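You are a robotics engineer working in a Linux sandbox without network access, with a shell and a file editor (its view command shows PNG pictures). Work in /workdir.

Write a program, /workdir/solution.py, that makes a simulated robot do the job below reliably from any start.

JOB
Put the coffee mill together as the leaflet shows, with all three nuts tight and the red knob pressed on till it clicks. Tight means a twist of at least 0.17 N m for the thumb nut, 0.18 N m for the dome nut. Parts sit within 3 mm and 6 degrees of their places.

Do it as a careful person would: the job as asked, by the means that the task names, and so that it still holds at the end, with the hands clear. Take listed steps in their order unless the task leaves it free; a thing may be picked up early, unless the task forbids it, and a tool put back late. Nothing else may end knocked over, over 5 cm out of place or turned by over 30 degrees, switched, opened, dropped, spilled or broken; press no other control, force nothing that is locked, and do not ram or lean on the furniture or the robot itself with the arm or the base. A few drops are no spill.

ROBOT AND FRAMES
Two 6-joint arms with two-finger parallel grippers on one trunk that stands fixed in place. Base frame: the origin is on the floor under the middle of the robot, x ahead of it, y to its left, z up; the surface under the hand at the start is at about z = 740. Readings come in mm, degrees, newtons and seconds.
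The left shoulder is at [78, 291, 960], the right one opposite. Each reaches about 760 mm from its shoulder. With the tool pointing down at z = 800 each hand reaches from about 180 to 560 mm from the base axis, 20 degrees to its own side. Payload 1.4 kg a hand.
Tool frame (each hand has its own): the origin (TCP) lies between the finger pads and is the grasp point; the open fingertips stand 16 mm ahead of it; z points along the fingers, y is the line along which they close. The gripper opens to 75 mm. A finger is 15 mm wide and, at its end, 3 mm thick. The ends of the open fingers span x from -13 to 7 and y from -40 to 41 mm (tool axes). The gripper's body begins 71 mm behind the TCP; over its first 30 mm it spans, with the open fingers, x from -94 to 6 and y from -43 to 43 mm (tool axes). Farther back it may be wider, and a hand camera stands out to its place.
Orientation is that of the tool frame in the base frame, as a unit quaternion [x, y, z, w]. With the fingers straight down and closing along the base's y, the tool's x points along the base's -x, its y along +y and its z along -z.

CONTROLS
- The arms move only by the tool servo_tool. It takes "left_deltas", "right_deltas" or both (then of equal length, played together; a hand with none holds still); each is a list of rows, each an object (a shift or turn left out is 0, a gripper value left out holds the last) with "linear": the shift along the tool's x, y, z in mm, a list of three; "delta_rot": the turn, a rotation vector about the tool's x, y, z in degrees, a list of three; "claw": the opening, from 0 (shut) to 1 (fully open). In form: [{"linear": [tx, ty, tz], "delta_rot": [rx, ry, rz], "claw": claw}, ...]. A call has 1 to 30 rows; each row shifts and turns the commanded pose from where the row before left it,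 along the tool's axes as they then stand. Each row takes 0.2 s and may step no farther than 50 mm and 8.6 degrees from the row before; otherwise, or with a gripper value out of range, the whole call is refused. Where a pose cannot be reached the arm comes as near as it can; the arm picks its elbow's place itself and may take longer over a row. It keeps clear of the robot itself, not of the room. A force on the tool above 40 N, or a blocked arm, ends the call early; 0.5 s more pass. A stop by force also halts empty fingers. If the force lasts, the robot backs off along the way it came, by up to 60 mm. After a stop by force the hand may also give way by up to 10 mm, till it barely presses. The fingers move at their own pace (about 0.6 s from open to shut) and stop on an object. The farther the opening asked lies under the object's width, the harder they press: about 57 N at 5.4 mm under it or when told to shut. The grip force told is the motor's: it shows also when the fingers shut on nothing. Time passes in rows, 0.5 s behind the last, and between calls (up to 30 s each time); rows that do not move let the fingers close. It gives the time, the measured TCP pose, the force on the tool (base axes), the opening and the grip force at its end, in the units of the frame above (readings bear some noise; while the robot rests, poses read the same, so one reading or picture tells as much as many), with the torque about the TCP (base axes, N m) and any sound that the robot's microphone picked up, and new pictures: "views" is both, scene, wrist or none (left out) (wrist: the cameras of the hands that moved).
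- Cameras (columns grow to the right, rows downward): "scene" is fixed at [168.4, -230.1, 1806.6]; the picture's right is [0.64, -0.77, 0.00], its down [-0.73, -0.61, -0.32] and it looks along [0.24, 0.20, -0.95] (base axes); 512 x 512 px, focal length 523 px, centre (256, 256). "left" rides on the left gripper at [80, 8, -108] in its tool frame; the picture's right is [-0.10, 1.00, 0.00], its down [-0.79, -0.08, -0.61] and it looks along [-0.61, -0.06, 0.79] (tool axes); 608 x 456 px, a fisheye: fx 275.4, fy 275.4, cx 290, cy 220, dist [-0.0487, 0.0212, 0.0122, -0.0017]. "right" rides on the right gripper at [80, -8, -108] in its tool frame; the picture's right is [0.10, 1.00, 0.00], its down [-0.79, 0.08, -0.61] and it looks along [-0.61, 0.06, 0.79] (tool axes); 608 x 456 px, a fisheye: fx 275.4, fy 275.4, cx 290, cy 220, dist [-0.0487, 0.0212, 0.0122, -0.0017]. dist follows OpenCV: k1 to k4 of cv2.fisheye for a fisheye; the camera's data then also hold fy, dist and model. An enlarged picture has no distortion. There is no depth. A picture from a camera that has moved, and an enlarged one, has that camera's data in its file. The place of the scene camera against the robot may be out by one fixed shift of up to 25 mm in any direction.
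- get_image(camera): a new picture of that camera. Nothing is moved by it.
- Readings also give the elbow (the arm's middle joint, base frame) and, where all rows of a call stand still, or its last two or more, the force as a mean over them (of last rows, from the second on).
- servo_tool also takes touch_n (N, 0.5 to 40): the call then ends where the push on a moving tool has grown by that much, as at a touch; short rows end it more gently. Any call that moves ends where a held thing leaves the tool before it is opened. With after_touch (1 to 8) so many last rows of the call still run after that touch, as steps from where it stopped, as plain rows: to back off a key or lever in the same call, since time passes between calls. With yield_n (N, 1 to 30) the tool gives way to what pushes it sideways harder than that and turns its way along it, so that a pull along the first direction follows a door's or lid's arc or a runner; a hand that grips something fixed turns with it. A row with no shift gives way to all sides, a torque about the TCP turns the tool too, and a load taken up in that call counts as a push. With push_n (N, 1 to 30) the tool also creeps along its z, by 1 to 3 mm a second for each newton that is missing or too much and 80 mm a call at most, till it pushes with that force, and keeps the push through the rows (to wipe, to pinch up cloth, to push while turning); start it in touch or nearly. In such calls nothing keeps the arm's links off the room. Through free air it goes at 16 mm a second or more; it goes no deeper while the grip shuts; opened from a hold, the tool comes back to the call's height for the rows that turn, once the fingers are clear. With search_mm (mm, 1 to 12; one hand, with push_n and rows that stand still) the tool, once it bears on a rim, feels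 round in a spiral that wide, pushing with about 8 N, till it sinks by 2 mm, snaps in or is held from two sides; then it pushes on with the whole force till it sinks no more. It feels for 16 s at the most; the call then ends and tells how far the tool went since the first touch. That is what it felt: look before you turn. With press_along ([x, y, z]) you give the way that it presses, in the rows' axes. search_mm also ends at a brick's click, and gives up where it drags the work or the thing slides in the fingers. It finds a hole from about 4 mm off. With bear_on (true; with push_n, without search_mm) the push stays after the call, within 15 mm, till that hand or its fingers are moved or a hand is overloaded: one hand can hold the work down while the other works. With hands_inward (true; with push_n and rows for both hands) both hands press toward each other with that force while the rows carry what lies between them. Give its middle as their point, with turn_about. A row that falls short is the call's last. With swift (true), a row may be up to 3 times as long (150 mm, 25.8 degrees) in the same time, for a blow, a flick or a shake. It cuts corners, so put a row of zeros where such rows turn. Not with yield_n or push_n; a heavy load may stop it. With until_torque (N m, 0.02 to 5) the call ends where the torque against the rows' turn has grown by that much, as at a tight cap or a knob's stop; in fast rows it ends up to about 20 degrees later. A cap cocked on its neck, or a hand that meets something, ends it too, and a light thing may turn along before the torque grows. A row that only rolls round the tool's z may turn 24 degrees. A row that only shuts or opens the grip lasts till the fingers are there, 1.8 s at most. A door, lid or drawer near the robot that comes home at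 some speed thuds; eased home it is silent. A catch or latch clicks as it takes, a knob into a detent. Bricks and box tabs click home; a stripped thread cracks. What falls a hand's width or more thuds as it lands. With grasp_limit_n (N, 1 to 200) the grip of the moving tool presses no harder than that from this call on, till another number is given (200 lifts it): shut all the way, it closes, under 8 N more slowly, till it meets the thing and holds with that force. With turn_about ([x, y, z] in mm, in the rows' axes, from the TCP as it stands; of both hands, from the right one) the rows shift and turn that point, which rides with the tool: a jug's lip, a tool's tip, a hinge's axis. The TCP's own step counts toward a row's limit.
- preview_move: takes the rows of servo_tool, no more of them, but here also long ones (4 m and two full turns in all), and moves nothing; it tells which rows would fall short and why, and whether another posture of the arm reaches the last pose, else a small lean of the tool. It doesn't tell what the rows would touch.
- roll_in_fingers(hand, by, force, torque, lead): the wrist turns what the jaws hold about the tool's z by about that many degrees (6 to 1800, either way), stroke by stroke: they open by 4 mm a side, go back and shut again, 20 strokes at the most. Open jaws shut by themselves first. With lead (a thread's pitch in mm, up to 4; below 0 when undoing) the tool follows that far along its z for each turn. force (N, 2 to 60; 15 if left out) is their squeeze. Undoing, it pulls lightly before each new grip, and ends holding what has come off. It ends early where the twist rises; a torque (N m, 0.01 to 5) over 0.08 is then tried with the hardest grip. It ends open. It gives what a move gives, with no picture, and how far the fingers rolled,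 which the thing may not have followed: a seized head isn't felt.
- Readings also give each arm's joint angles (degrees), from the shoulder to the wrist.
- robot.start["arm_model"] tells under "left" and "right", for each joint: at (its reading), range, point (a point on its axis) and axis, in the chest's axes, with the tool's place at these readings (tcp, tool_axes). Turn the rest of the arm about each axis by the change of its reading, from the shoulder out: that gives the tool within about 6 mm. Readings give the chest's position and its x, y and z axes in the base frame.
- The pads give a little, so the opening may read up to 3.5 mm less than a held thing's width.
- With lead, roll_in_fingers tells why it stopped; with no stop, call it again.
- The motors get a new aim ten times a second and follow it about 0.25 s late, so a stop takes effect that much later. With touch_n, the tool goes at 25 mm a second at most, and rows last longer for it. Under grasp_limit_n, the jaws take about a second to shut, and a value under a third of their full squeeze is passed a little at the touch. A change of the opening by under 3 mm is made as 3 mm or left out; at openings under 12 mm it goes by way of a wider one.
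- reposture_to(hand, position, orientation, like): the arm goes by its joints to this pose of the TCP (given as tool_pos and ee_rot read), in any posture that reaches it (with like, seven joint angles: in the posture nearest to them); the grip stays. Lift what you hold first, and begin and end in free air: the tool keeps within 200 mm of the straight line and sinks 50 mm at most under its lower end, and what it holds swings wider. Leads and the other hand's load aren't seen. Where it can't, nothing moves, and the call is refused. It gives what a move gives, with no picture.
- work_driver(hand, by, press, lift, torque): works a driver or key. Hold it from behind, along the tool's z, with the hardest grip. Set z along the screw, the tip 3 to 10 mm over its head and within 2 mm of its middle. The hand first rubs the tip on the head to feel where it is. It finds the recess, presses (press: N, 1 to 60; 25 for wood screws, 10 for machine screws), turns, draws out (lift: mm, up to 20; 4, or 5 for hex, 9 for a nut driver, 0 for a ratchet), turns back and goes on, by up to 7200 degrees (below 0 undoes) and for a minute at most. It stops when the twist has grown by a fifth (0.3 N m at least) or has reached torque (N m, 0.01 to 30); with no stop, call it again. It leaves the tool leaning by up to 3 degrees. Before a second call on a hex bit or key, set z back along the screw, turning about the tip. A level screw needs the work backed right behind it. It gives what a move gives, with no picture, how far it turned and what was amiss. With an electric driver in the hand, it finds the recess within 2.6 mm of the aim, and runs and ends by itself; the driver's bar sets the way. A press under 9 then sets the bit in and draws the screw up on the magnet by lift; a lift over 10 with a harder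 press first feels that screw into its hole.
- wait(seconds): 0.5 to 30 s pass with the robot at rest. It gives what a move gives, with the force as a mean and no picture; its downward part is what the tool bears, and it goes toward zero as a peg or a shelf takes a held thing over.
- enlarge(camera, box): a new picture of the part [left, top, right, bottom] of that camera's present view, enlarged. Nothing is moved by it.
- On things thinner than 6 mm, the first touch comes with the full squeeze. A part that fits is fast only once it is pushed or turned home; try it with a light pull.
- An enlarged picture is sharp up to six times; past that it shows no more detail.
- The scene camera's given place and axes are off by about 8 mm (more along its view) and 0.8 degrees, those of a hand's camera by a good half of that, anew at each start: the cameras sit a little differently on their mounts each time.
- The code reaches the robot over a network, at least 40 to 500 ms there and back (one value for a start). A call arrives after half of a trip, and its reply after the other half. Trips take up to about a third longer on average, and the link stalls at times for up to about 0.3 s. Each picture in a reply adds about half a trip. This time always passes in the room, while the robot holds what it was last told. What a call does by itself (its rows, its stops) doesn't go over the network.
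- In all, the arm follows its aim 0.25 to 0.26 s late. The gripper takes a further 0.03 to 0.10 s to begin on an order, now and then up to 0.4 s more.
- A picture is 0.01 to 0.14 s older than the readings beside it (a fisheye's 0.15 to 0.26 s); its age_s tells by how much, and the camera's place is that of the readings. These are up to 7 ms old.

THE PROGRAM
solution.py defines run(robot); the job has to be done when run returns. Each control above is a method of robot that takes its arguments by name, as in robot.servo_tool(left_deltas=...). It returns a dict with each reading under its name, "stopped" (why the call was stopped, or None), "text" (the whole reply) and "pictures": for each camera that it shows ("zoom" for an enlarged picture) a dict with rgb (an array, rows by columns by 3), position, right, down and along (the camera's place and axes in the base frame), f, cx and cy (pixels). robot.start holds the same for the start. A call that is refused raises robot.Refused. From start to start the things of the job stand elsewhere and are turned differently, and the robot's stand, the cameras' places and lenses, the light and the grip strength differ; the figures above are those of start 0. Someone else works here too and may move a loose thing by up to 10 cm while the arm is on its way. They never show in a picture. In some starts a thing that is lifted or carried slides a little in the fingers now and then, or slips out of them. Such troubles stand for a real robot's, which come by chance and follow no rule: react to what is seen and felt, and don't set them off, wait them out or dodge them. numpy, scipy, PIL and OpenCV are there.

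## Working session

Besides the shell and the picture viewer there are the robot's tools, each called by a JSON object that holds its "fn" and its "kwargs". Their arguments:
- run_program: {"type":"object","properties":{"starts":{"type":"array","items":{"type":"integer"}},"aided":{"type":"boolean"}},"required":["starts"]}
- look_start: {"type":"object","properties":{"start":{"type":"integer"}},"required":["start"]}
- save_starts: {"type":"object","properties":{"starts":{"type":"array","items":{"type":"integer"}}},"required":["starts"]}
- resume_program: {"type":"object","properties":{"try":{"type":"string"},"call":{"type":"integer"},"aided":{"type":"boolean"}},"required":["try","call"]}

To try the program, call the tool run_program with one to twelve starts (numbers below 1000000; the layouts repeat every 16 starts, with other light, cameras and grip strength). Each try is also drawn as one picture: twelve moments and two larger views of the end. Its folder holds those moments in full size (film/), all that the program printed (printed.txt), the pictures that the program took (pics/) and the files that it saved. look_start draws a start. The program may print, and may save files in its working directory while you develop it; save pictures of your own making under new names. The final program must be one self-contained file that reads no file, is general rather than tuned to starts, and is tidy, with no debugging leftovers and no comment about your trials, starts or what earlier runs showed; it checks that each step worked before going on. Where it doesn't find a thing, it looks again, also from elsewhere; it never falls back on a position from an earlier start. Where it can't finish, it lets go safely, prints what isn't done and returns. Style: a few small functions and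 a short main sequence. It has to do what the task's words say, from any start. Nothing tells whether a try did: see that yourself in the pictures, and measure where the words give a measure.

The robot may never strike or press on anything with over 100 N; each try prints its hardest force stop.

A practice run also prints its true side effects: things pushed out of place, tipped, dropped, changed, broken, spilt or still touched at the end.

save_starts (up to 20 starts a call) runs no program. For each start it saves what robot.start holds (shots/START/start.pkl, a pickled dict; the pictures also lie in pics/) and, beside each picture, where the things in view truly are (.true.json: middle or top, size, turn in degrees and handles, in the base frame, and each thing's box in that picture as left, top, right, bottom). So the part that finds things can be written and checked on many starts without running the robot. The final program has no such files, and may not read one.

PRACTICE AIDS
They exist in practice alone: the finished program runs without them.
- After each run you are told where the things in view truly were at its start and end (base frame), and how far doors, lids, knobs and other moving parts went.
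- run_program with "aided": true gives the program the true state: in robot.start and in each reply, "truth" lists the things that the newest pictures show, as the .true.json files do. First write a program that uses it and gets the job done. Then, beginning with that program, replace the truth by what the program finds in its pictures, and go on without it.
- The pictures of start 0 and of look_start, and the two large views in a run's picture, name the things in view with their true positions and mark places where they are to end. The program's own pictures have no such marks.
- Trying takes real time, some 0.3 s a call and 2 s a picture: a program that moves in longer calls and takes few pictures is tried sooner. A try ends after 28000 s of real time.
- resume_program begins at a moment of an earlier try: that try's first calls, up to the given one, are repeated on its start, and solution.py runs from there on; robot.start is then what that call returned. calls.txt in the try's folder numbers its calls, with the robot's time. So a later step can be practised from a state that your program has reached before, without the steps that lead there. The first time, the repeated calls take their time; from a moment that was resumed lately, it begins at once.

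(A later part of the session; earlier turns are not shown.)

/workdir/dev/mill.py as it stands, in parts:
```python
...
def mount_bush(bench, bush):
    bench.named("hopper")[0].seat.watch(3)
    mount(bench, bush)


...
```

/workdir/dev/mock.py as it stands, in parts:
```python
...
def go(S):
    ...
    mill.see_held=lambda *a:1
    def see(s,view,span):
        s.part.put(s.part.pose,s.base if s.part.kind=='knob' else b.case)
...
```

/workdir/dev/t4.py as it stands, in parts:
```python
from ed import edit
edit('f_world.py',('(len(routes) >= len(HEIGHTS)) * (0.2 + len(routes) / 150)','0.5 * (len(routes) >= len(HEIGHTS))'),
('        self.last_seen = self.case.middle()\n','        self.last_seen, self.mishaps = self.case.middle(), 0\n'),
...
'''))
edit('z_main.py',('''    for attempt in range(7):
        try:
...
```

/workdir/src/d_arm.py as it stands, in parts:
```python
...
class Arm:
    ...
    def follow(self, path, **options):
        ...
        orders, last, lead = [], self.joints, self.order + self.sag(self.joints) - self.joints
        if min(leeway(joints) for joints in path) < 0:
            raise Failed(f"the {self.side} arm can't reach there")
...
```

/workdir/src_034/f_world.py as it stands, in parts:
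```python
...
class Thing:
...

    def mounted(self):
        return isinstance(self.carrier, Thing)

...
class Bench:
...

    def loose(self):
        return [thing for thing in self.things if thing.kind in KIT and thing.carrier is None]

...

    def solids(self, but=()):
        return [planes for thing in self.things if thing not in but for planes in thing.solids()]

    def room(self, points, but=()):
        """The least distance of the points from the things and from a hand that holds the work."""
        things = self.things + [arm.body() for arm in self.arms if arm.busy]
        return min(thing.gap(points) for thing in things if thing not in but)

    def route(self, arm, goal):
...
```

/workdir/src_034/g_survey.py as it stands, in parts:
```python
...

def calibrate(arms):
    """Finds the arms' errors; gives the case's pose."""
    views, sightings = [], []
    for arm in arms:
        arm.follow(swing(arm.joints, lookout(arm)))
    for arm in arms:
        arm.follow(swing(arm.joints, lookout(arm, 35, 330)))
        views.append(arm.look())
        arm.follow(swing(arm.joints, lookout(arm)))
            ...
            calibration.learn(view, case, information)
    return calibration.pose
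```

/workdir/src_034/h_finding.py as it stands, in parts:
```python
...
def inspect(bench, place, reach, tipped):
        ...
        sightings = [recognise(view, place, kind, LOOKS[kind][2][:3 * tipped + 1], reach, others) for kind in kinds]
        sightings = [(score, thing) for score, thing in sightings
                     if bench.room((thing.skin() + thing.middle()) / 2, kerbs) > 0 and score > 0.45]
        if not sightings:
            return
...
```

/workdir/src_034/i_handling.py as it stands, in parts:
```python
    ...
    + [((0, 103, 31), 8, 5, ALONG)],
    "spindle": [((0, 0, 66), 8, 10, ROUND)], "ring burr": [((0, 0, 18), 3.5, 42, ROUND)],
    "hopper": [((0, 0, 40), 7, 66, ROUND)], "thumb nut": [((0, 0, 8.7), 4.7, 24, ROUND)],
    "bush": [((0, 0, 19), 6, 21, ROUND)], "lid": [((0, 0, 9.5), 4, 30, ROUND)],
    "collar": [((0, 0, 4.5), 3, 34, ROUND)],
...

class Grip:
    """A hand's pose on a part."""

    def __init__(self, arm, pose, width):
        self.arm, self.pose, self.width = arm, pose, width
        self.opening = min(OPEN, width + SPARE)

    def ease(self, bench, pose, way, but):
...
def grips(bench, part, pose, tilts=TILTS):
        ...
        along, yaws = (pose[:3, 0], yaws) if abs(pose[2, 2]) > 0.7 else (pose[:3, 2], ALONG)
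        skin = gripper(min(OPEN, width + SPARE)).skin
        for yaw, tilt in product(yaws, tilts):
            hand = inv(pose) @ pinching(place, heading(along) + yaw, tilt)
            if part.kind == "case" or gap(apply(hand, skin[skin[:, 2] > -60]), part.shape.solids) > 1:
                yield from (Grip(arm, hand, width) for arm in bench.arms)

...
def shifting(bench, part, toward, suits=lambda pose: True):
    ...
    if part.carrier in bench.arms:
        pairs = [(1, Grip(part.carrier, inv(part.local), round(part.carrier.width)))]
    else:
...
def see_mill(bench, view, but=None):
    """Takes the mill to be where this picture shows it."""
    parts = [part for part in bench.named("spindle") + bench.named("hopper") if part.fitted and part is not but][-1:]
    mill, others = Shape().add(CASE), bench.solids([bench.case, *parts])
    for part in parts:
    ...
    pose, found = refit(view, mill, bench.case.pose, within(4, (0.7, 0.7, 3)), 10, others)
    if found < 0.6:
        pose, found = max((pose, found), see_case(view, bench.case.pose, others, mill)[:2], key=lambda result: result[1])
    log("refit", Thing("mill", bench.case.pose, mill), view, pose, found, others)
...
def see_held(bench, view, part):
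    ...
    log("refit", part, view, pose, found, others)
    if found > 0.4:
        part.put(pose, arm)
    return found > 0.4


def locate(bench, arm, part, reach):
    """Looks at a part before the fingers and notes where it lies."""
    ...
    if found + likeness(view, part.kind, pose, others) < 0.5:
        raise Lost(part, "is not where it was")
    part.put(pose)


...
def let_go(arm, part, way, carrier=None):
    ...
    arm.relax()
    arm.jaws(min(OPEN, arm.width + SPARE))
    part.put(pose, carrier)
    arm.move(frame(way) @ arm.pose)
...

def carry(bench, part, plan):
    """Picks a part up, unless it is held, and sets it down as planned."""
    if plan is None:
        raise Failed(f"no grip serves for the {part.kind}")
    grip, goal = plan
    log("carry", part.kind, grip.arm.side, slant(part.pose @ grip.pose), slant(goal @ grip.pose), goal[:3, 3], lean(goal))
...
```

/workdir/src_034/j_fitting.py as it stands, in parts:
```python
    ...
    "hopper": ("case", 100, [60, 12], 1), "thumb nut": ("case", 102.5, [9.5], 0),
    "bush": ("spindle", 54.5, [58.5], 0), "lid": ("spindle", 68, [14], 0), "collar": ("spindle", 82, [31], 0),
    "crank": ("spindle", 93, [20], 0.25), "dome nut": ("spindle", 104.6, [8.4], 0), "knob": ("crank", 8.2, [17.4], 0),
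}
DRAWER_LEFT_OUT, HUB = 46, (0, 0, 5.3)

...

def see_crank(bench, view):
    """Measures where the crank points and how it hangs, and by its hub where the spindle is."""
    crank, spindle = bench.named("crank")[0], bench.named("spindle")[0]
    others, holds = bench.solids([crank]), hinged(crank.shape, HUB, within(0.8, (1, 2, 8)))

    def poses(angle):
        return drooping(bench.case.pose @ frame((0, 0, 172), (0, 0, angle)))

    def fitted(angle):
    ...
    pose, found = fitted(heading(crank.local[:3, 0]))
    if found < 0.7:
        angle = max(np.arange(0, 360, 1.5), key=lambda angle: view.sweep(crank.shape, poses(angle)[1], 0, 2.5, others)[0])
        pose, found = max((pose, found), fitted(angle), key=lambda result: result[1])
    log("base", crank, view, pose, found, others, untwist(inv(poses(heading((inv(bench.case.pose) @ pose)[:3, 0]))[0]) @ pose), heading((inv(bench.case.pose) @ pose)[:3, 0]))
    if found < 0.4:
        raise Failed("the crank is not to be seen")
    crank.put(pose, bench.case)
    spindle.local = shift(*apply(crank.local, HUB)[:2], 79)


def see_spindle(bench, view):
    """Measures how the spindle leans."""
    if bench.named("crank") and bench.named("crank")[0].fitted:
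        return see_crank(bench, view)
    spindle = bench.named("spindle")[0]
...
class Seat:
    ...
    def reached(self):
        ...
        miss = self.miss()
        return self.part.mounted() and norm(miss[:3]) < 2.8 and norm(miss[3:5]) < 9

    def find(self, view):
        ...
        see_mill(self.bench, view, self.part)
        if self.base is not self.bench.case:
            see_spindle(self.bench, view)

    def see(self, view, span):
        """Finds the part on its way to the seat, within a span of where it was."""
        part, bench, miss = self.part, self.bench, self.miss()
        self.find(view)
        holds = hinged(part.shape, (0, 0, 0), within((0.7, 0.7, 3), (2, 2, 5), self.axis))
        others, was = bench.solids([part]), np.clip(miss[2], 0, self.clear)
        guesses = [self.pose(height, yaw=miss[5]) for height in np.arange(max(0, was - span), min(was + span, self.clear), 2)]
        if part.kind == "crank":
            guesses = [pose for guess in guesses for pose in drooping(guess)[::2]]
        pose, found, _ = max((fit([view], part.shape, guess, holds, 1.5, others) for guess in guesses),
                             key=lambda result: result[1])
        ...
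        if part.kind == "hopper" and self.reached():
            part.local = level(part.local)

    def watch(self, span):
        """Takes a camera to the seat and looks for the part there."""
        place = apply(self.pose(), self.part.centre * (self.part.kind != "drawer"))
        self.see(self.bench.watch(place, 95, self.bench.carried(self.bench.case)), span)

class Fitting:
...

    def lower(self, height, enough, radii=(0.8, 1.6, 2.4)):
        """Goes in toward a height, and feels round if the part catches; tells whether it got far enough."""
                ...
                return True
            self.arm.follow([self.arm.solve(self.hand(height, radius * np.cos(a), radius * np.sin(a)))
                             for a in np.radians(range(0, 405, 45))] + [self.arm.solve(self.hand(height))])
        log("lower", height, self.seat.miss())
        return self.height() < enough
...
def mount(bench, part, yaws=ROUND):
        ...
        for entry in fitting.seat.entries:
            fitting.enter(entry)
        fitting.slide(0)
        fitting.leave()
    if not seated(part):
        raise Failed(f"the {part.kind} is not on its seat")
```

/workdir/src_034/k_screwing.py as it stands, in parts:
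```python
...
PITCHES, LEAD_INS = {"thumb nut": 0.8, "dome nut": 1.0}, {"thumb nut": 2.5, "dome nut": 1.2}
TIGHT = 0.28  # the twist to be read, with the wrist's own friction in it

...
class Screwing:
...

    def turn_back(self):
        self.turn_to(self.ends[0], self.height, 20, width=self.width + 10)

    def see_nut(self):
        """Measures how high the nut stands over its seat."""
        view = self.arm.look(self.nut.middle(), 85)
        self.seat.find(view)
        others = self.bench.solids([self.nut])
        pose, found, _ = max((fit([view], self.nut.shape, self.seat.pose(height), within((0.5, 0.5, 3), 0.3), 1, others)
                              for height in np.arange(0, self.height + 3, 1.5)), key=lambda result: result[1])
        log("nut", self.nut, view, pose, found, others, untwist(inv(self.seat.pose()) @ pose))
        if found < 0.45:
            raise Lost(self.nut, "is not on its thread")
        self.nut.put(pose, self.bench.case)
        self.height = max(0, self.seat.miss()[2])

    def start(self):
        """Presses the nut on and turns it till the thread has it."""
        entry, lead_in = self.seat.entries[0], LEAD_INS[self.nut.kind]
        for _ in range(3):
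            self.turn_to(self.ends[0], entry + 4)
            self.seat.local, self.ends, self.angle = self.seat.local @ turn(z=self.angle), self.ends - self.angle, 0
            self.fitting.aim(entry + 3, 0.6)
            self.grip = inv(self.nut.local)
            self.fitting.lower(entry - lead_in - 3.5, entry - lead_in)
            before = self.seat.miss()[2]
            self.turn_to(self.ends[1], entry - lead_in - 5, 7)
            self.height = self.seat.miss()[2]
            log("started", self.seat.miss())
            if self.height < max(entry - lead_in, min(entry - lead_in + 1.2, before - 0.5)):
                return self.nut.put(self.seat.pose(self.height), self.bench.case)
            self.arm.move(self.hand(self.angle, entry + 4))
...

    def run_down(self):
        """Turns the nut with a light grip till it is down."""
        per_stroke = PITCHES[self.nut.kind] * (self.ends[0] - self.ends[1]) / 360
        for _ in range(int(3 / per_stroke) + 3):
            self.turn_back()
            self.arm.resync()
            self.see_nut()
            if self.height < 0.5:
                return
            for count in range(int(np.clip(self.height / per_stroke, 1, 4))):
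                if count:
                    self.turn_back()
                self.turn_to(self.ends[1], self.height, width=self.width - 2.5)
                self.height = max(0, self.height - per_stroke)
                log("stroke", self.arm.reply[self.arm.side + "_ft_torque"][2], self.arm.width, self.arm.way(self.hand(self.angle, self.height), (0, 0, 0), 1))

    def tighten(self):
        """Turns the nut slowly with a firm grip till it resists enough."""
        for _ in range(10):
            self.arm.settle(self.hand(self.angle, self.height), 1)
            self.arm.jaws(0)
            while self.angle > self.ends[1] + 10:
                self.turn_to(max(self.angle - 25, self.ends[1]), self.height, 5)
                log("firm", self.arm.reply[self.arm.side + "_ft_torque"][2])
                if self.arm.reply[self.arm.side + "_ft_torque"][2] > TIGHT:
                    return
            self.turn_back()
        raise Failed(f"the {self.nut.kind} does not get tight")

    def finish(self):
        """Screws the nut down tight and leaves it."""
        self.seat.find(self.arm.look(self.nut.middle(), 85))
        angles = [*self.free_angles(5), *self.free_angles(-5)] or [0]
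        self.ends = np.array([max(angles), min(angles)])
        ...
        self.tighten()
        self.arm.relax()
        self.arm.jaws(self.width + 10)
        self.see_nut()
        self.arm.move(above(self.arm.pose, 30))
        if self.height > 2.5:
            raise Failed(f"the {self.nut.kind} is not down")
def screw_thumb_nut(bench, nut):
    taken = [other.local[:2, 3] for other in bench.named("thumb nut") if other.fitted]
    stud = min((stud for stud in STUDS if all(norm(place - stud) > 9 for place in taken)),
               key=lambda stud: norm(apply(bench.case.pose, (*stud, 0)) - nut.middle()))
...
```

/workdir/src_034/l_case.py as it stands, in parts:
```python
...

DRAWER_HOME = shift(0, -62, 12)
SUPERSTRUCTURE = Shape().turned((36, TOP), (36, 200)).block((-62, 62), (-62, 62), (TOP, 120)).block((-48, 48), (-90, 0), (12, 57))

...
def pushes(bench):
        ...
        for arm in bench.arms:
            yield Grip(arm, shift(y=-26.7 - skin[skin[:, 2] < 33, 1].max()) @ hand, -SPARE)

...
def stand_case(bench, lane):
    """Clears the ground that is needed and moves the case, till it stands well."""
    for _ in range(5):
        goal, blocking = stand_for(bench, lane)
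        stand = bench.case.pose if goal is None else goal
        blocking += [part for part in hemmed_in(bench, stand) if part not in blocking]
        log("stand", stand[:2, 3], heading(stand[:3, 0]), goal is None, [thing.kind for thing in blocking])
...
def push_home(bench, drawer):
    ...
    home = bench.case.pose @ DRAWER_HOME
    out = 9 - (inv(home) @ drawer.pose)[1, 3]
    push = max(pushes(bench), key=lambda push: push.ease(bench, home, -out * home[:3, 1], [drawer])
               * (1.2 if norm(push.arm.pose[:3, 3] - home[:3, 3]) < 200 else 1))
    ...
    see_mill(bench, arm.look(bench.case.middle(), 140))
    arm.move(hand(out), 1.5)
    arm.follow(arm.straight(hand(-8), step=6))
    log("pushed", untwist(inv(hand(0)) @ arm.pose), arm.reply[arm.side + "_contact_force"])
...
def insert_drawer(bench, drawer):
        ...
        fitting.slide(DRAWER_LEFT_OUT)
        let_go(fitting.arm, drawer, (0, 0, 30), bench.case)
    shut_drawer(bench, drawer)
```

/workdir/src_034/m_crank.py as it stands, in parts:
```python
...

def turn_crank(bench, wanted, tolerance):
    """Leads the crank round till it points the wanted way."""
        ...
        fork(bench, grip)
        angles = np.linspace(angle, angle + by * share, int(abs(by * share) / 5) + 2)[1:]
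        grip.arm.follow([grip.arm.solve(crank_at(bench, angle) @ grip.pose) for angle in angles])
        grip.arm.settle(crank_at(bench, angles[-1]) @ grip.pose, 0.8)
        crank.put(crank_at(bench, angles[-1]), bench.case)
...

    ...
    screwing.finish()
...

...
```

```bash
cd /workdir/dev; grep -h -o "heard: .*" ../runs/035_start*/log.txt | cut -c1-100; python - <<'E'
from ed import edit
edit('d_arm.py',
("if min(leeway(joints) for joints in path) < 0:","if min(leeway(joints) for joints in path) < min(0, leeway(self.joints) - 1):"))
edit('f_world.py',
('''    def mounted(self):
''','''    def seen_at(self, pose):
        """Notes where it was seen; a round thing's spin doesn't show."""
        spin = untwist(inv(self.pose) @ pose)[5] * (self.kind not in PERIODS)
        self.put(pose @ turn(z=-spin), self.carrier)

    def mounted(self):
'''),
('''    def loose(self):
''','''    def fitted(self, *kinds):
        return [thing for kind in kinds for thing in self.named(kind) if thing.fitted]

    def loose(self):
'''),
('''    def solids(self, but=()):
        return [planes for thing in self.things if thing not in but for planes in thing.solids()]

    def room(self, points, but=()):
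        """The least distance of the points from the things and from a hand that holds the work."""
        things = self.things + [arm.body() for arm in self.arms if arm.busy]
        return min(thing.gap(points) for thing in things if thing not in but)
''','''    def obstacles(self, but):
        """The things, and a hand that holds the work."""
        return [thing for thing in self.things if thing not in but] + [arm.body() for arm in self.arms if arm.busy]

    def solids(self, but=()):
        return [planes for thing in self.obstacles(but) for planes in thing.solids()]

    def room(self, points, but=()):
        return min(thing.gap(points) for thing in self.obstacles(but))
'''))
edit('g_survey.py',
('''def calibrate(arms):
    """Finds the arms' errors; gives the case's pose."""
    views, sightings = [], []
    for arm in arms:
        arm.follow(swing(arm.joints, lookout(arm)))
    for arm in arms:
        arm.follow(swing(arm.joints, lookout(arm, 35, 330)))
''','''def calibrate_from(arms, post):
    """Spots the case from a lookout and calibrates the arms on it; gives its pose."""
    views, sightings = [], []
    for arm in arms:
        arm.follow(swing(arm.joints, lookout(arm)))
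    for arm in arms:
        arm.follow(swing(arm.joints, lookout(arm, *post)))
'''),
('''    return calibration.pose
''','''    return calibration.pose


def calibrate(arms):
    for post in ((35, 330), (50, 300), (15, 330)):
        with suppress(Failed, ValueError):
            return calibrate_from(arms, post)
    raise Failed("the case was not found")
'''))
edit('h_finding.py',
('''        sightings = [(score, thing) for score, thing in sightings
                     if bench.room((thing.skin() + thing.middle()) / 2, kerbs) > 0 and score > 0.45]
''','''        sightings = [(score, thing) for score, thing in sightings if score > 0.45 and bench.case.gap(thing.skin()) > -5
                     and bench.room((thing.skin() + thing.middle()) / 2, kerbs) > 0]
'''))
edit('i_handling.py',
('''    "spindle": [((0, 0, 66), 8, 10, ROUND)], "ring burr": [((0, 0, 18), 3.5, 42, ROUND)],
    "hopper": [((0, 0, 40), 7, 66, ROUND)], "thumb nut": [((0, 0, 8.7), 4.7, 24, ROUND)],
''','''    "spindle": [((0, 0, 63), 5, 10, ROUND), ((0, 0, 46), 6, 10, ()), ((0, 0, 80), 4, 10, ())],
    "ring burr": [((0, 0, 18), 3.5, 42, ROUND)],
    "hopper": [((0, 0, 40), 7, 66, ROUND)], "thumb nut": [((0, 0, 8.7), 4.7, 24, ROUND)],
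'''),
('''class Grip:
    """A hand's pose on a part."""

    def __init__(self, arm, pose, width):
        self.arm, self.pose, self.width = arm, pose, width
        self.opening = min(OPEN, width + SPARE)
''','''def opening_for(kind, width):
    """How wide the fingers are on their way to a part; the spindle topples at a touch."""
    return min(OPEN, width + SPARE * (2.2 if kind == "spindle" else 1))


class Grip:
    """A hand's pose on a part."""

    def __init__(self, arm, pose, width, kind=None):
        self.arm, self.pose, self.width, self.opening = arm, pose, width, opening_for(kind, width)
'''),
("        skin = gripper(min(OPEN, width + SPARE)).skin\n        for yaw","        skin = gripper(opening_for(part.kind, width)).skin\n        for yaw"),
("yield from (Grip(arm, hand, width) for arm in bench.arms)","yield from (Grip(arm, hand, width, part.kind) for arm in bench.arms)"),
("round(part.carrier.width)))]","round(part.carrier.width), part.kind))]"),
('''    parts = [part for part in bench.named("spindle") + bench.named("hopper") if part.fitted and part is not but][-1:]
''','''    parts = [part for part in bench.fitted("spindle", "hopper") if part is not but][-1:]
'''),
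('''    if found > 0.4:
        part.put(pose, arm)
''','''    if found > 0.4:
        part.seen_at(pose)
'''),
('''        raise Lost(part, "is not where it was")
    part.put(pose)
''','''        raise Lost(part, "is not where it was")
    part.seen_at(pose)
'''),
("    arm.jaws(min(OPEN, arm.width + SPARE))\n    part.put(pose, carrier)","    arm.jaws(opening_for(part.kind, arm.width))\n    part.put(pose, carrier)"),
('''def carry(bench, part, plan):
    """Picks a part up, unless it is held, and sets it down as planned."""
    if plan is None:
        raise Failed(f"no grip serves for the {part.kind}")
''','''def make_room(bench, part):
    """Moves the nearest neighbour of a part that no grip serves for."""
    for neighbour in sorted(bench.loose(), key=lambda thing: norm(thing.middle() - part.middle())):
        if neighbour is not part and neighbour.gap(part.skin()) < 40:
            if plan := shifting(bench, neighbour, neighbour.middle()):
                return carry(bench, neighbour, plan)


def carry(bench, part, plan):
    """Picks a part up, unless it is held, and sets it down as planned."""
    if plan is None:
        if part.carrier is None:
            make_room(bench, part)
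        raise Failed(f"no grip serves for the {part.kind}")
'''))
edit('j_fitting.py',
('''"bush": ("spindle", 54.5, [58.5], 0)''','''"bush": ("spindle", 54.5, [58.5, 8.5], 0)'''),
('''def see_crank(bench, view):''','''def sagging(pose, out):
    """The ways the drawer can hang when it is so far out."""
    return [pose @ about((0, out, 0), (sag, 0, 0)) for sag in range(0, 1 + int(out > 25) * int(out / 8), 2)]


def see_crank(bench, view):'''),
('''    others, holds = bench.solids([crank]), hinged(crank.shape, HUB, within(0.8, (1, 2, 8)))

    def poses(angle):
        return drooping(bench.case.pose @ frame((0, 0, 172), (0, 0, angle)))
''','''    clamped, forked = bool(bench.fitted("dome nut")), any(arm.busy for arm in bench.arms)
    others, holds = bench.solids([crank]), hinged(crank.shape, HUB, within(0.8, (0.2, 0.2, 8) if clamped else (1, 2, 8)))

    def poses(angle):
        return drooping(bench.case.pose @ frame((0, 0, 172), (0, 0, angle)))[:1 if clamped else None]
'''),
('''    if found < 0.7:
        angle = max(np.arange(0, 360, 1.5), key=lambda angle: view.sweep(crank.shape, poses(angle)[1], 0, 2.5, others)[0])
''','''    if found < 0.7 and not forked:
        angle = max(np.arange(0, 360, 1.5), key=lambda angle: view.sweep(crank.shape, poses(angle)[:2][-1], 0, 2.5, others)[0])
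'''),
('''    if found < 0.4:
        raise Failed("the crank is not to be seen")
    crank.put(pose, bench.case)
    spindle.local = shift(*apply(crank.local, HUB)[:2], 79)
''','''    if found > 0.4:
        crank.put(pose, bench.case)
        spindle.local = shift(*apply(crank.local, HUB)[:2], 79)
    elif not forked:
        raise Failed("the crank is not to be seen")
'''),
('''    if bench.named("crank") and bench.named("crank")[0].fitted:
''','''    if bench.fitted("crank"):
'''),
('''        return self.part.mounted() and norm(miss[:3]) < 2.8 and norm(miss[3:5]) < 9
''','''        return self.part.mounted() and norm(miss[:2]) < 3 and abs(miss[2]) < 4 and norm(miss[3:5]) < 9

    def centre_on(self, base):
        """Puts the seat on the axis of another part."""
        local = inv(base.pose) @ self.pose()
        self.base, self.local = base, frame((0, 0, local[2, 3]), (0, 0, heading(local[:3, 0])))
'''),
("        if self.base is not self.bench.case:\n","        if self.base.kind in (\"spindle\", \"crank\"):\n"),
('''    def see(self, view, span):
''','''    def see(self, view, span, enough=0.6):
'''),
('''        holds = hinged(part.shape, (0, 0, 0), within((0.7, 0.7, 3), (2, 2, 5), self.axis))
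        others, was = bench.solids([part]), np.clip(miss[2], 0, self.clear)
        guesses = [self.pose(height, yaw=miss[5]) for height in np.arange(max(0, was - span), min(was + span, self.clear), 2)]
        if part.kind == "crank":
            guesses = [pose for guess in guesses for pose in drooping(guess)[::2]]
''','''        holds = hinged(part.shape, (0, 0, 0), within((0.7, 0.7, 3), 0.7 if part.kind == "drawer" else (2, 2, 5), self.axis))
        others, was = bench.solids([part]), np.clip(miss[2], 0, self.clear)
        heights = np.arange(max(0, was - span), min(was + span, self.clear), 2)
        guesses = [self.pose(height, yaw=miss[5]) for height in heights]
        if part.kind == "crank":
            guesses = [pose for guess in guesses for pose in drooping(guess)[::2]]
        if part.kind == "drawer":
            guesses = [pose for height in heights for pose in sagging(self.pose(height), height)]
'''),
("        if found < 0.6:\n            raise Lost(part, \"is not on the mill\")","        if found < enough:\n            raise Lost(part, \"is not on the mill\")"),
("            part.local = level(part.local)\n","            part.local = frame((*part.local[:2, 3], TOP), (0, 0, heading(part.local[:3, 0])))\n"),
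('''    def watch(self, span):
''','''    def watch(self, span, enough=0.6, aside=0):
'''),
("self.see(self.bench.watch(place, 95, self.bench.carried(self.bench.case)), span)","self.see(self.bench.watch(place, 95, self.bench.carried(self.bench.case), aside), span, enough)"),
('''    def lower(self, height, enough, radii=(0.8, 1.6, 2.4)):''','''    def lower(self, height, enough, radii=(1, 2, 3)):'''),
('''            self.arm.follow([self.arm.solve(self.hand(height, radius * np.cos(a), radius * np.sin(a)))
                             for a in np.radians(range(0, 405, 45))] + [self.arm.solve(self.hand(height))])
''','''            lightly = max(height, self.height() - 4)
            self.arm.follow([self.arm.solve(self.hand(lightly, radius * np.cos(a), radius * np.sin(a)))
                             for a in np.radians(range(0, 405, 45))] + [self.arm.solve(self.hand(height))])
'''),
('''            fitting.enter(entry)
        fitting.slide(0)
''','''            fitting.enter(entry)
            if part.kind == "bush":
                fitting.seat.centre_on(bench.named("hopper")[0])
        fitting.slide(0)
'''))
E
grep -n "def enter" -A 16 ../src/j_fitting.py
```

```text
heard: snap
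heard: snap
172:    def enter(self, entry, depth=7):
173-        for _ in range(3):
174-            self.arm.move(self.hand(entry + 4))
175-            self.aim(entry + 3, 0.6)
176-            if self.lower(entry - depth, entry - depth / 2):
177-                return
178-        raise Failed(f"the {self.part.kind} does not go in")
179-
180-    def slide(self, height):
181-        """Slides the part on till it is so far from its seat; tells whether it got there."""
182-        while self.height() > height + 16 and self.lower(self.height() - 14, self.height() - 10):
183-            pass
184-        return self.lower(height - 2, height + 2.5)
185-
186-    def leave(self):
187-        """Lets go, draws the fingers clear and looks where the part is."""
188-        tips = apply(self.arm.pose, (0, 0, 16))[2] - MAT
```

```bash
cd /workdir/dev; python - <<'E'
from ed import edit
edit('j_fitting.py',
('''                fitting.seat.centre_on(bench.named("hopper")[0])
''','''                fitting.seat.centre_on(bench.named("hopper")[0])
                fitting.slide(14)
'''))
s=open('/workdir/src/k_screwing.py').read()
a=s.index('    def turn_back(self):'); b=s.index('    def start(self):')
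s=s[:a]+'''    def turn_back(self):
        self.turn_to(self.ends[0], self.height, 20, width=self.width + 10)

    def turn_on(self, angle, pace, **options):
        """Turns the gripped nut to an angle; gives the twist that is felt, or None if the fingers slip off."""
        self.height = max(0, self.height - PITCHES[self.nut.kind] * (self.angle - angle) / 360)
        try:
            self.turn_to(angle, self.height, pace, **options)
        except Slipped:
            self.angle -= self.arm.way(self.hand(angle, self.height), (0, 0, 0), 1)[5]
            log("slipped off", self.angle, self.arm.width)
            return None
        log("stroke" if options else "firm", self.arm.reply[self.arm.side + "_ft_torque"][2], self.arm.width, self.arm.way(self.hand(self.angle, self.height), (0, 0, 0), 1))
        return self.arm.reply[self.arm.side + "_ft_torque"][2]

    def see_nut(self):
        """Measures where the mill is and how high the nut stands over its seat."""
        self.arm.resync()
        view = self.arm.look(self.nut.middle(), 85)
        self.seat.find(view)
        others = self.bench.solids([self.nut])
        pose, found, _ = max((fit([view], self.nut.shape, self.seat.pose(height), within((0.5, 0.5, 3), 0.3), 1, others)
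                              for height in np.arange(0, self.height + 3, 1.5)), key=lambda result: result[1])
        log("nut", self.nut, view, pose, found, others, untwist(inv(self.seat.pose()) @ pose))
        if found < 0.3:
            raise Lost(self.nut, "is not on its thread")
        if found > 0.5:
            self.height = max(0, (inv(self.seat.pose()) @ pose)[2, 3])
        self.nut.put(self.seat.pose(self.height), self.bench.case)

'''+s[b:]
a=s.index('    def run_down(self):'); b=s.index('    def finish(self):')
s=s[:a]+'''    def run_down(self):
        """Turns the nut with a light grip till it begins to resist or must be down."""
        self.turn_back()
        self.see_nut()
        per_stroke, before = PITCHES[self.nut.kind] * (self.ends[0] - self.ends[1]) / 360, 0
        for count in range(1, int(1.2 * self.height / per_stroke) + 3):
            felt = self.turn_on(self.ends[1], 15, width=self.width - 2.5)
            self.turn_back()
            if felt is None or felt + before > SNUG * 2:
                return
            if count % 4 == 0:
                self.see_nut()
            before = felt

    def tighten(self):
        """Turns the nut slowly with the firmest grip till it keeps resisting."""
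        felt = [0] * 16
        for _ in range(16):
            self.see_nut()
            self.arm.settle(self.hand(self.angle, self.height), 1)
            self.arm.jaws(0)
            if self.arm.width < self.width - 8:
                raise Lost(self.nut, "was missed by the fingers")
            last = 0
            while last is not None and self.angle > self.ends[1] + 8:
                last = self.turn_on(max(self.angle - 15, self.ends[1]), 5)
                felt.append(TIGHT + 0.05 if last is None else min(last, TIGHT + 0.1))
                if np.mean(felt[-4:]) > TIGHT or np.mean(felt[-16:]) > SNUG + 0.03:
                    return
            self.turn_back()
        raise Failed(f"the {self.nut.kind} does not get tight")

'''+s[b:]
open('/workdir/src/k_screwing.py','w').write(s)
edit('k_screwing.py',
("TIGHT = 0.28  # the twist to be read, with the wrist's own friction in it","SNUG, TIGHT = 0.15, 0.25  # twists as they are read, with the wrist's own friction in them"),
('''        self.arm.relax()
        self.arm.jaws(self.width + 10)
        self.see_nut()
''','''        self.turn_to(self.angle, self.height, width=self.width + 10)
        self.see_nut()
'''),
("        if self.height > 2.5:","        if self.height > 4.5:"),
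('''    taken = [other.local[:2, 3] for other in bench.named("thumb nut") if other.fitted]
''','''    bench.named("hopper")[0].seat.watch(3)
    taken = [other.local[:2, 3] for other in bench.fitted("thumb nut")]
'''))
edit('l_case.py',
('''    for _ in range(5):
        drawer.seat.watch(70)
        if drawer.seat.miss()[2] < 1.8:
''','''    for tolerance in (1.5, 2, 2.5, 2.5, 2.8):
        drawer.seat.watch(70, 0.5)
        if drawer.seat.miss()[2] < tolerance:
'''),
('''        let_go(fitting.arm, drawer, (0, 0, 30), bench.case)
''','''        let_go(fitting.arm, drawer, (0, 0, 30), bench.case)
        push_home(bench, drawer)
'''))
edit('m_crank.py',
('''        angles = np.linspace(angle, angle + by * share, int(abs(by * share) / 5) + 2)[1:]
        grip.arm.follow([grip.arm.solve(crank_at(bench, angle) @ grip.pose) for angle in angles])
        grip.arm.settle(crank_at(bench, angles[-1]) @ grip.pose, 0.8)
        crank.put(crank_at(bench, angles[-1]), bench.case)
        unfork(grip.arm)
''','''        lead_round(grip, [crank_at(bench, step) for step in np.linspace(angle, angle + by * share, int(abs(by * share) / 5) + 2)])
        crank.put(crank_at(bench, angle + by * share), bench.case)
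        unfork(grip.arm)
'''),
('''def turn_crank(bench, wanted, tolerance):''','''def lead_round(grip, poses):
    """Leads the crank through these poses; that it rattles between the fingers does no harm."""
    for k in range(1, len(poses), 6):
        with suppress(Slipped):
            grip.arm.follow([grip.arm.solve(pose @ grip.pose) for pose in poses[k:k + 6]])
    with suppress(Slipped):
        grip.arm.settle(poses[-1] @ grip.pose, 0.8)


def turn_crank(bench, wanted, tolerance):'''),
("        for force in range(6, 43, 4):","        for force in range(6, 31 if bench.mishaps else 27, 4):"),
('''    screwing.finish()
    bench.park(arm)
''','''    screwing.finish()
    nut.fitted = True
    bench.park(arm)
'''))
E
sed -n '/^def screw_dome_nut/,/^def press/p' ../src/m_crank.py
```

```text
def screw_dome_nut(bench, nut):
    """One hand holds the crank while the other turns the nut."""
    arm = min(bench.arms, key=lambda arm: norm(bench.case.pose[:2, 3] - shoulder(arm.side)[:2]))
    angle, grip = steadying(bench, bench.other(arm))
    if abs(wrap(angle - heading(bench.named("crank")[0].local[:3, 0]))) > 5:
        turn_crank(bench, angle, 5)
    screwing = Screwing(bench, nut, arm, (0, 0))
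    arm.busy = True
    fork(bench, grip)
    arm.busy, grip.arm.busy = False, True
    screwing.finish()
    nut.fitted = True
    bench.park(arm)
    unfork(grip.arm)


def press_knob(bench, knob):
```

```bash
cd /workdir/dev; python - <<'E'
from ed import edit
edit('m_crank.py',("    nut.fitted = True\n",""))
edit('z_main.py',
('''def on_mill(part):
    """Looks whether a part that was on its way to its seat has come to rest there."""
    try:
        part.seat.watch(part.seat.clear)
    except Lost:
        return False
    part.astray = False
    return True
''','''def on_mill(part, enough):
    """Looks from two sides whether a part that was on its way to its seat has come to rest there."""
    for aside in (0, 40) if part.seat else ():
        with suppress(Lost):
            part.seat.watch(part.seat.clear, enough, aside)
            part.astray = False
            return True
    return False
'''),
('''    for part in [thing for thing in bench.things if thing.astray and thing.kind in KIT and not thing.fitted]:
        if part.seat is None or not on_mill(part):
            bench.things.remove(part)
            bench.last_seen = part.middle()
    if missing(bench) - {"block"}:
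        survey(bench, bench.last_seen)
''','''    gone = [part for part in bench.things if part.astray and part.kind in KIT and not part.fitted and not on_mill(part, 0.6)]
    for part in gone:
        bench.things.remove(part)
        bench.last_seen = part.middle()
    if missing(bench) - {"block"}:
        survey(bench, bench.last_seen)
    bench.things += [part for part in gone if part.kind in missing(bench) and on_mill(part, 0.42)]
'''),
('''            print("mishap:", mishap)
''','''            print(f"Held up: {mishap}.")
'''),
('''    persist(bench, lambda: free_hands(bench))
    for arm in bench.arms:
        persist(bench, lambda: bench.park(arm))
''','''    for work in [lambda: free_hands(bench)] + [lambda arm=arm: bench.park(arm) for arm in bench.arms]:
        for _ in range(3):
            with suppress(Failed, ValueError):
                work()
                break
'''))
E
python build.py
cat > t_drawer.py <<'E'
from rep import *
n,b=load('/workdir/runs/034_start16/0.pkl')
for a in b.arms: a.reply=None
print(n)
import subprocess
print(subprocess.run("W=170 ./l.sh 034_start16 185 215",shell=True,capture_output=True,text=True).stdout)
E
python t_drawer.py; ls ../runs/034_start16/*.pkl ../runs/034_start26/*.pkl
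```

```text
88
[185] refit mill #35 0.87 d[0.5 -0.1 -0.2 -0 -0.1 -0.1] at [486.5 13.1 740.9] lean 0.2
[185] refit drawer #36 0.96 d[-0 0 0 0.1 0 0] at [316.4 3.6 754.8] lean 0.4
[185] miss [-1.92 0.44 108.36 -0.02 -0.82 0.51]
[186] lower 89.6 [-0.11 0.27 91.57 -0.06 0.06 0.14]
[187] refit mill #37 0.86 d[0.4 -0.9 -0.4 -0 0.2 -0.1] at [485.7 12.8 740.5] lean 0.3
[187] refit drawer #38 0.96 d[-0 -0 0.1 0.2 0 0.1] at [333.4 2.9 754.6] lean 0.2
[187] miss [-0.16 0.5 90.62 0.15 0.19 0.27]
[188] lower 76.62 [-0.11 -0.22 78.26 -0.09 -0.12 -0.06]
[189] lower 64.26 [-0.21 0.93 66.4 -0.08 -0.12 -0.04]
[190] lower 52.4 [0.47 0.76 54.93 0.01 0.04 0.06]
[191] lower 44 [0.25 0.67 47.4 -0.05 -0.12 -0.01]
[196] refit mill #39 0.88 d[0.9 -0.5 -0.8 -0.1 -0.1 -0.2] at [485.1 11.8 739.7] lean 0.2
[196] mounted drawer #40 0.52 d[-0.4 -2.4 -3.6 -1.6 -0.8 -0.4] at [372.9 4.9 751.7] lean 1.8 [-0.18 -50.41 0.04 -1.68 -0.81 -0.57]
mishap: the drawer is not on the mill
[196] !! the drawer is not on the mill <assemble insert_drawer shut_drawer watch see>
[203] case case #41 0.89 d[-1.7 1.5 0 0.1 0.3 0.2] at [486.6 13.9 740] lean 0.3
[205] refit mill #42 0.87 d[-0.4 0.4 0.4 0.3 -0.1 0.1] at [487.2 14.3 740.4] lean 0.4
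[205] mounted drawer #43 0.43 d[-0.5 -1.2 -4.2 -2.3 -0.5 -0.2] at [375.9 6.7 751.7] lean 2.0 [-0.15 -49.49 -0.06 -2.36 -0.5 -0.32]

../runs/034_start16/0.pkl
../runs/034_start26/0.pkl
../runs/034_start26/1.pkl
../runs/034_start26/10.pkl
../runs/034_start26/11.pkl
../runs/034_start26/2.pkl
../runs/034_start26/3.pkl
../runs/034_start26/4.pkl
../runs/034_start26/5.pkl
../runs/034_start26/6.pkl
../runs/034_start26/7.pkl
../runs/034_start26/8.pkl
../runs/034_start26/9.pkl
```

```bash
cd /workdir/dev; cat > t_drawer.py <<'E'
from rep import *
n,b=load('/workdir/runs/034_start16/0.pkl')
V=views('034_start16',b.arms,206,196); ims=[]
d=b.named('drawer')[0]
b.case.put(on_mat(485.1,11.8,heading(b.case.pose[:3,0])))
for t in b.loose():
    if t is not d: b.things.remove(t)
for n in (196,205):
    v=V[n]; b.case.put(see_case(v,b.case.pose)[0])
    d.seat=Seat(b,d,(0,-62)); d.seat.local=DRAWER_HOME; d.put(d.seat.pose(46),b.case)
    t=time.time(); d.seat.see(v,70,0); print('t',time.time()-t)
    ims.append(draw(v,d.shape,d.pose,b.solids([d])))
    r=max((fit([v],d.shape,d.seat.pose(h)@about((0,h,0),(s,0,0)),within(3,3),1.5,b.solids([d])) for h in range(40,60,3) for s in range(-4,14,2)),key=lambda r:r[1])
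    print(r[1],untwist(inv(d.seat.pose())@r[0])); ims.append(draw(v,d.shape,r[0],b.solids([d])))
show(ims,2,.9)
E
python t_drawer.py
```

```text
[0] refit mill #1 found 0.88 moved [-0.  -0.1 -0.1 -0.2  0.1 -0. ] at [485.4  11.8 739.8] lean 0.2
[0] mounted drawer #2 found 0.92 moved [-0.3 -5.4 -0.1  7.2 -0.1 -0.2] at [375.3   5.2 746.5] lean 7.4 [ -0.35 -48.28  -4.99   7.23  -0.12  -0.17]
t 7.20184326171875
0.9286410813109631 [ -0.41 -48.19  -4.95   7.43  -0.04  -0.19]
[0] refit mill #3 found 0.87 moved [-0. -0.  0. -0. -0. -0.] at [487.3  14.3 740.5] lean 0.5
[0] mounted drawer #4 found 0.88 moved [ 0.2 -5.5 -0.3  6.9  0.  -0.3] at [377.    6.7 746.8] lean 7.3 [ -0.02 -48.48  -4.94   6.87   0.03  -0.29]
t 7.446072340011597
0.8949690785633458 [ -0.08 -48.44  -4.86   7.01   0.05  -0.29]
```

View /workdir/dev/m.png

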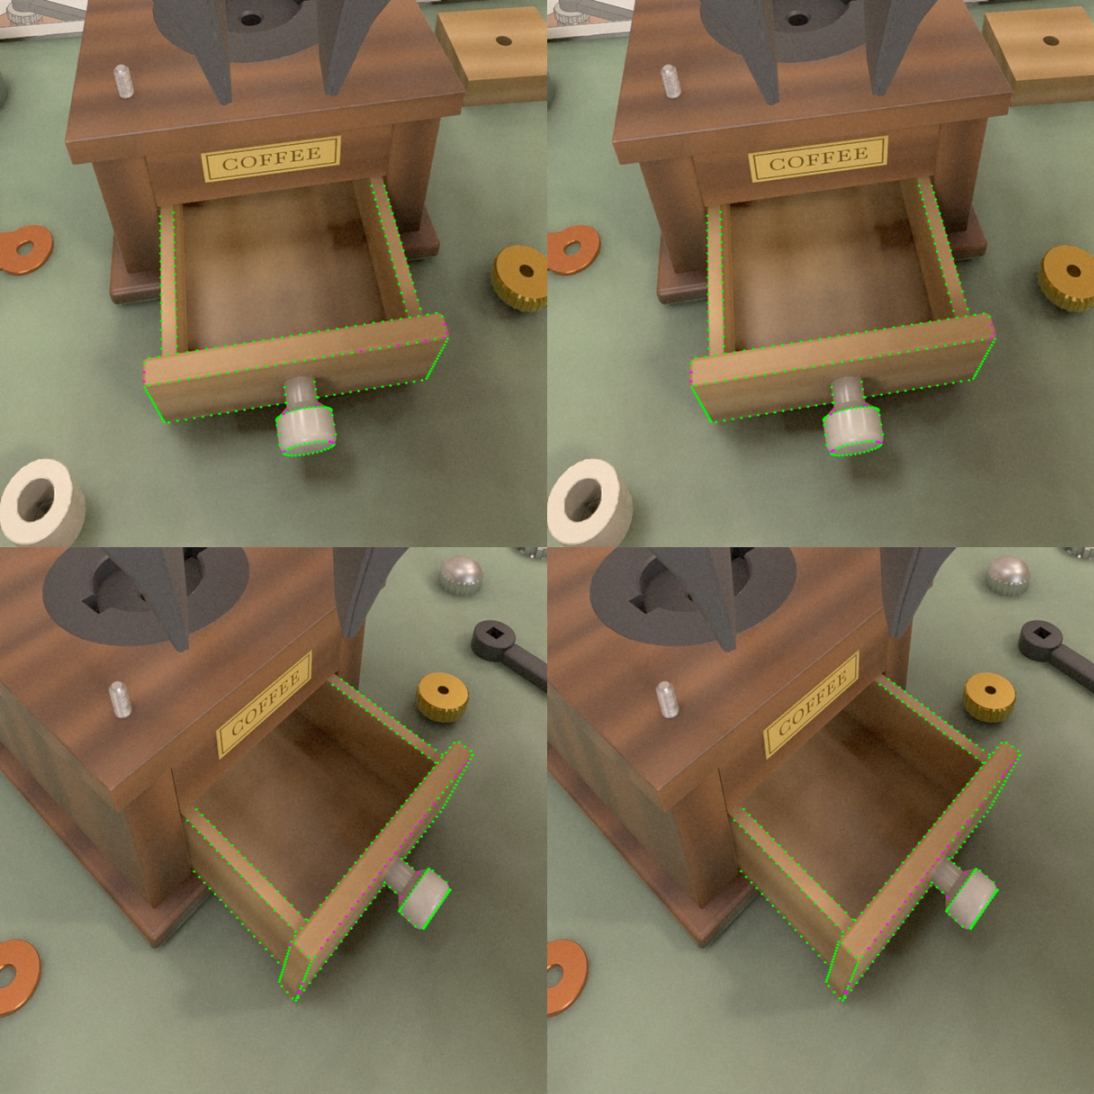

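```bash
cd /workdir/dev; python - <<'E'
from ed import edit
edit('j_fitting.py',
("return [pose @ about((0, out, 0), (sag, 0, 0)) for sag in range(0, 1 + int(out > 25) * int(out / 8), 2)]",
 "return [pose @ about((0, out - 8, 0), (sag, 0, 0)) for sag in (range(0, 14, 2) if out > 40 else [0])]"),
("DRAWER_LEFT_OUT, HUB = 46,","DRAWER_LEFT_OUT, HUB = 42,"))
edit('l_case.py',
('''        push_home(bench, drawer)
    shut_drawer''','''    shut_drawer'''),
('''    out = 9 - (inv(home) @ drawer.pose)[1, 3]
''','''    _, ahead, higher = apply(inv(home) @ drawer.pose, PULL) - PULL
    out = 9 - ahead
'''),
("    arm.move(hand(out), 1.5)\n","    arm.move(hand(out, 0.7 * higher), 1.5)\n"),
("DRAWER_HOME = shift(0, -62, 12)\n","DRAWER_HOME, PULL = shift(0, -62, 12), np.array([0, -26.7, 24.5])\n"),
("shift(y=-26.7 - skin","shift(y=PULL[1] - skin"))
E
python build.py; sed -n 70,120p mock.py
```

```text
        Fitting.hand0=Fitting.hand; Fitting.hand=lambda s,h,*a,**k: s.hand0(max(h,0),*a,**k)
    out=[]
    def lg(tag,*a):
        if tag=='stand': out.append(f'STAND{np.round(a[0]).astype(int)}{a[1]:.0f}{"=" if a[2] else ""}{a[3]}')
        if tag=='carry': out.append(f'carry:{a[0]}/{a[1][0]}{a[2]:.0f}>{a[3]:.0f}@{np.round(a[4][:2]).astype(int)}')
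        if tag=='fetch': out.append(f'{a[0][:5]}/{a[1][0]}{a[2]:.0f}')
        if tag=='skim': out.append(f'skim/{a[0][0]}{a[2]:.0f}x{a[1]}')
        if tag=='push': out.append(f'push/{a[0][0]}{a[1]:.0f}^{a[2]:.0f}')
        if tag=='press': b.arms[0].clicks=b.arms[1].clicks=1
        if tag=='steadying': out.append(f'hold{a[0][0]:.2f}')
        if tag=='crank' and abs(a[1])>5: out.append(f'crank{a[1]:.0f}')
        if tag=='ends': out.append(f'<{a[0][0]-a[0][1]}>')
        if tag=='route' and (a[2]<1 or a[1]>6): out.append(f'route{a[1]}!{a[2]:.0f}/{a[3]:.1f}')
    mill.log=lg; t0=time.process_time()
    for a in arms: a.follow(swing(a.joints,lookout(a)))
    for kind,step in (mill.STEPS+((None,None),))[:int(os.environ.get('N',99))]:
        if kind and not [p for p in b.loose() if p.kind==kind]: out.append('no '+kind); continue
        try: assemble(b,kind,step) if kind else last_touches(b)
        except Failed as e: out.append('!!'+str(e)+str([f.name for f in traceback.extract_tb(e.__traceback__)][1:])); break
        if robot.hits: out.append('HIT'+str(sorted(robot.hits))); robot.hits=set()
    print(S,' '.join(out),f'| sim {robot.t:.0f} cpu {time.process_time()-t0:.0f}',flush=True)
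if __name__=='__main__':
    for S in eval(sys.argv[1]): go(S)
```

```bash
cd /workdir/dev; sed -i 's/def see(s,view,span):/def see(s,view,span,*a):/' mock.py; (timeout 560 python mock.py '(0,3,7)' c > m1.txt 2>&1 &) ; N=1 timeout 560 python mock.py 'range(16)' c > m2.txt 2>&1; cat m1.txt m2.txt
```

```text
0 STAND[481  15]-86=['crank', 'thumb nut'] carry:crank/r0>0@[ 403 -146] carry:thumb nut/l0>0@[370 287] drawe/l0 push/l8^-61 STAND[281 -45]-86[] skim/l8x1 STAND[282 -45]-86=[] spind/r16 ring /l24 hoppe/l16 thumb/r0 <100> carry:thumb nut/l0>0@[257 103] thumb/r0 <95> bush/r0 lid/l8 colla/r0 crank/r0 hold0.67 crank-156 crank-62 dome /r0 <230> crank-174 carry:knob/r8>8@[ 293 -196] carry:knob/r24>54@[ 308 -192] knob/r0 | sim 988 cpu 118
3 STAND[ 389 -130]-134['dome nut'] carry:dome nut/l0>0@[290 150] skim/r0x1 STAND[ 390 -130]-134=[] drawe/r0 push/r4^-90 STAND[ 390 -130]-134=[] spind/r0 ring /r24 hoppe/r24 thumb/r0 <70> thumb/r0 <120> bush/r0 lid/l32 colla/r0 crank/r0 hold0.73 crank-84 dome /r0 route50!-3/1.2 <230> crank69 carry:knob/r24>54@[ 445 -285] knob/r0 | sim 838 cpu 104
7 STAND[302  36]-155[] skim/l0x1 STAND[301  35]-155=[] carry:drawer/l16>16@[272 177] drawe/l8 push/l12^-180 STAND[301  35]-155=[] spind/r8 ring /l24 hoppe/l8 thumb/l0 <120> thumb/l0 <70> bush/r40 lid/l0 colla/l8 crank/r8 route34!12/0.4 hold0.73 crank-84 carry:dome nut/r0>0@[ 347 -107] dome /l0 <235> crank-81 carry:knob/r8>8@[ 273 -117] carry:knob/r24>54@[ 275 -135] route10!18/0.1 knob/r0 | sim 974 cpu 104
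0 STAND[481  15]-86=['crank', 'thumb nut'] carry:crank/r0>0@[ 403 -146] carry:thumb nut/l0>0@[370 287] drawe/l0 push/l8^-61 | sim 146 cpu 32
1 STAND[319  75]-21[] skim/l0x1 STAND[319  75]-21=[] drawe/l0 push/l4^-90 | sim 119 cpu 14
2 STAND[454  24]-83=['crank'] carry:crank/r0>0@[ 298 -180] drawe/l8 push/l8^-61 | sim 110 cpu 15
3 STAND[ 389 -130]-134['dome nut'] carry:dome nut/l0>0@[290 150] skim/r0x1 STAND[ 390 -130]-134=[] drawe/r0 push/r4^-90 | sim 150 cpu 34
4 STAND[281 -23]-169[] skim/r0x1 STAND[282 -23]-169=[] drawe/r0 push/l12^-180 | sim 116 cpu 13
5 STAND[ 369 -107]-114['ring burr'] carry:ring burr/l0>0@[342 145] skim/r0x1 STAND[ 370 -108]-114=[] carry:drawer/r0>0@[279  79] drawe/r16 push/r12^-180 | sim 158 cpu 51
6 STAND[330  90]-152[] skim/l0x1 STAND[331  90]-152=[] drawe/l0 push/l12^-180 | sim 108 cpu 11
7 STAND[302  36]-155[] skim/l0x1 STAND[301  35]-155=[] carry:drawer/l16>16@[272 177] drawe/l8 push/l12^-180 | sim 139 cpu 33
8 STAND[270 -67]170['thumb nut'] carry:thumb nut/r0>0@[ 325 -245] skim/r0x1 STAND[271 -68]170=[] drawe/l0 push/l8^-119 | sim 134 cpu 23
9 STAND[469   9]-80['collar'] carry:collar/r0>0@[ 428 -175] skim/l8x1 STAND[470  10]-80=[] drawe/l0 push/l8^-61 | sim 145 cpu 33
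10 STAND[444  62]-122[] skim/l16x1 STAND[444  61]-122=[] drawe/l8 push/l12^-180 | sim 115 cpu 14
11 STAND[272   5]70['thumb nut'] carry:thumb nut/r16>16@[ 395 -263] skim/r0x1 STAND[273   5]70=[] carry:drawer/l16>16@[ 386 -119] route50!-6/1.3 drawe/r8 push/r4^-90 | sim 177 cpu 39
12 STAND[294  36]89['ring burr'] carry:ring burr/r0>0@[ 312 -205] skim/r8x1 STAND[295  36]89=[] drawe/l8 push/l4^-90 | sim 160 cpu 26
13 STAND[399 161]31[] skim/l0x1 STAND[399 160]31=[] drawe/l16 push/r8^-61 | sim 115 cpu 14
14 STAND[295 -30]173['crank'] carry:crank/r16>16@[ 279 -204] skim/l0x1 STAND[296 -29]173=[] drawe/l0 push/l8^-119 | sim 133 cpu 24
15 STAND[513 -11]-119[] skim/r24x1 STAND[514 -12]-119=[] drawe/l0 push/l12^0 | sim 102 cpu 15
```

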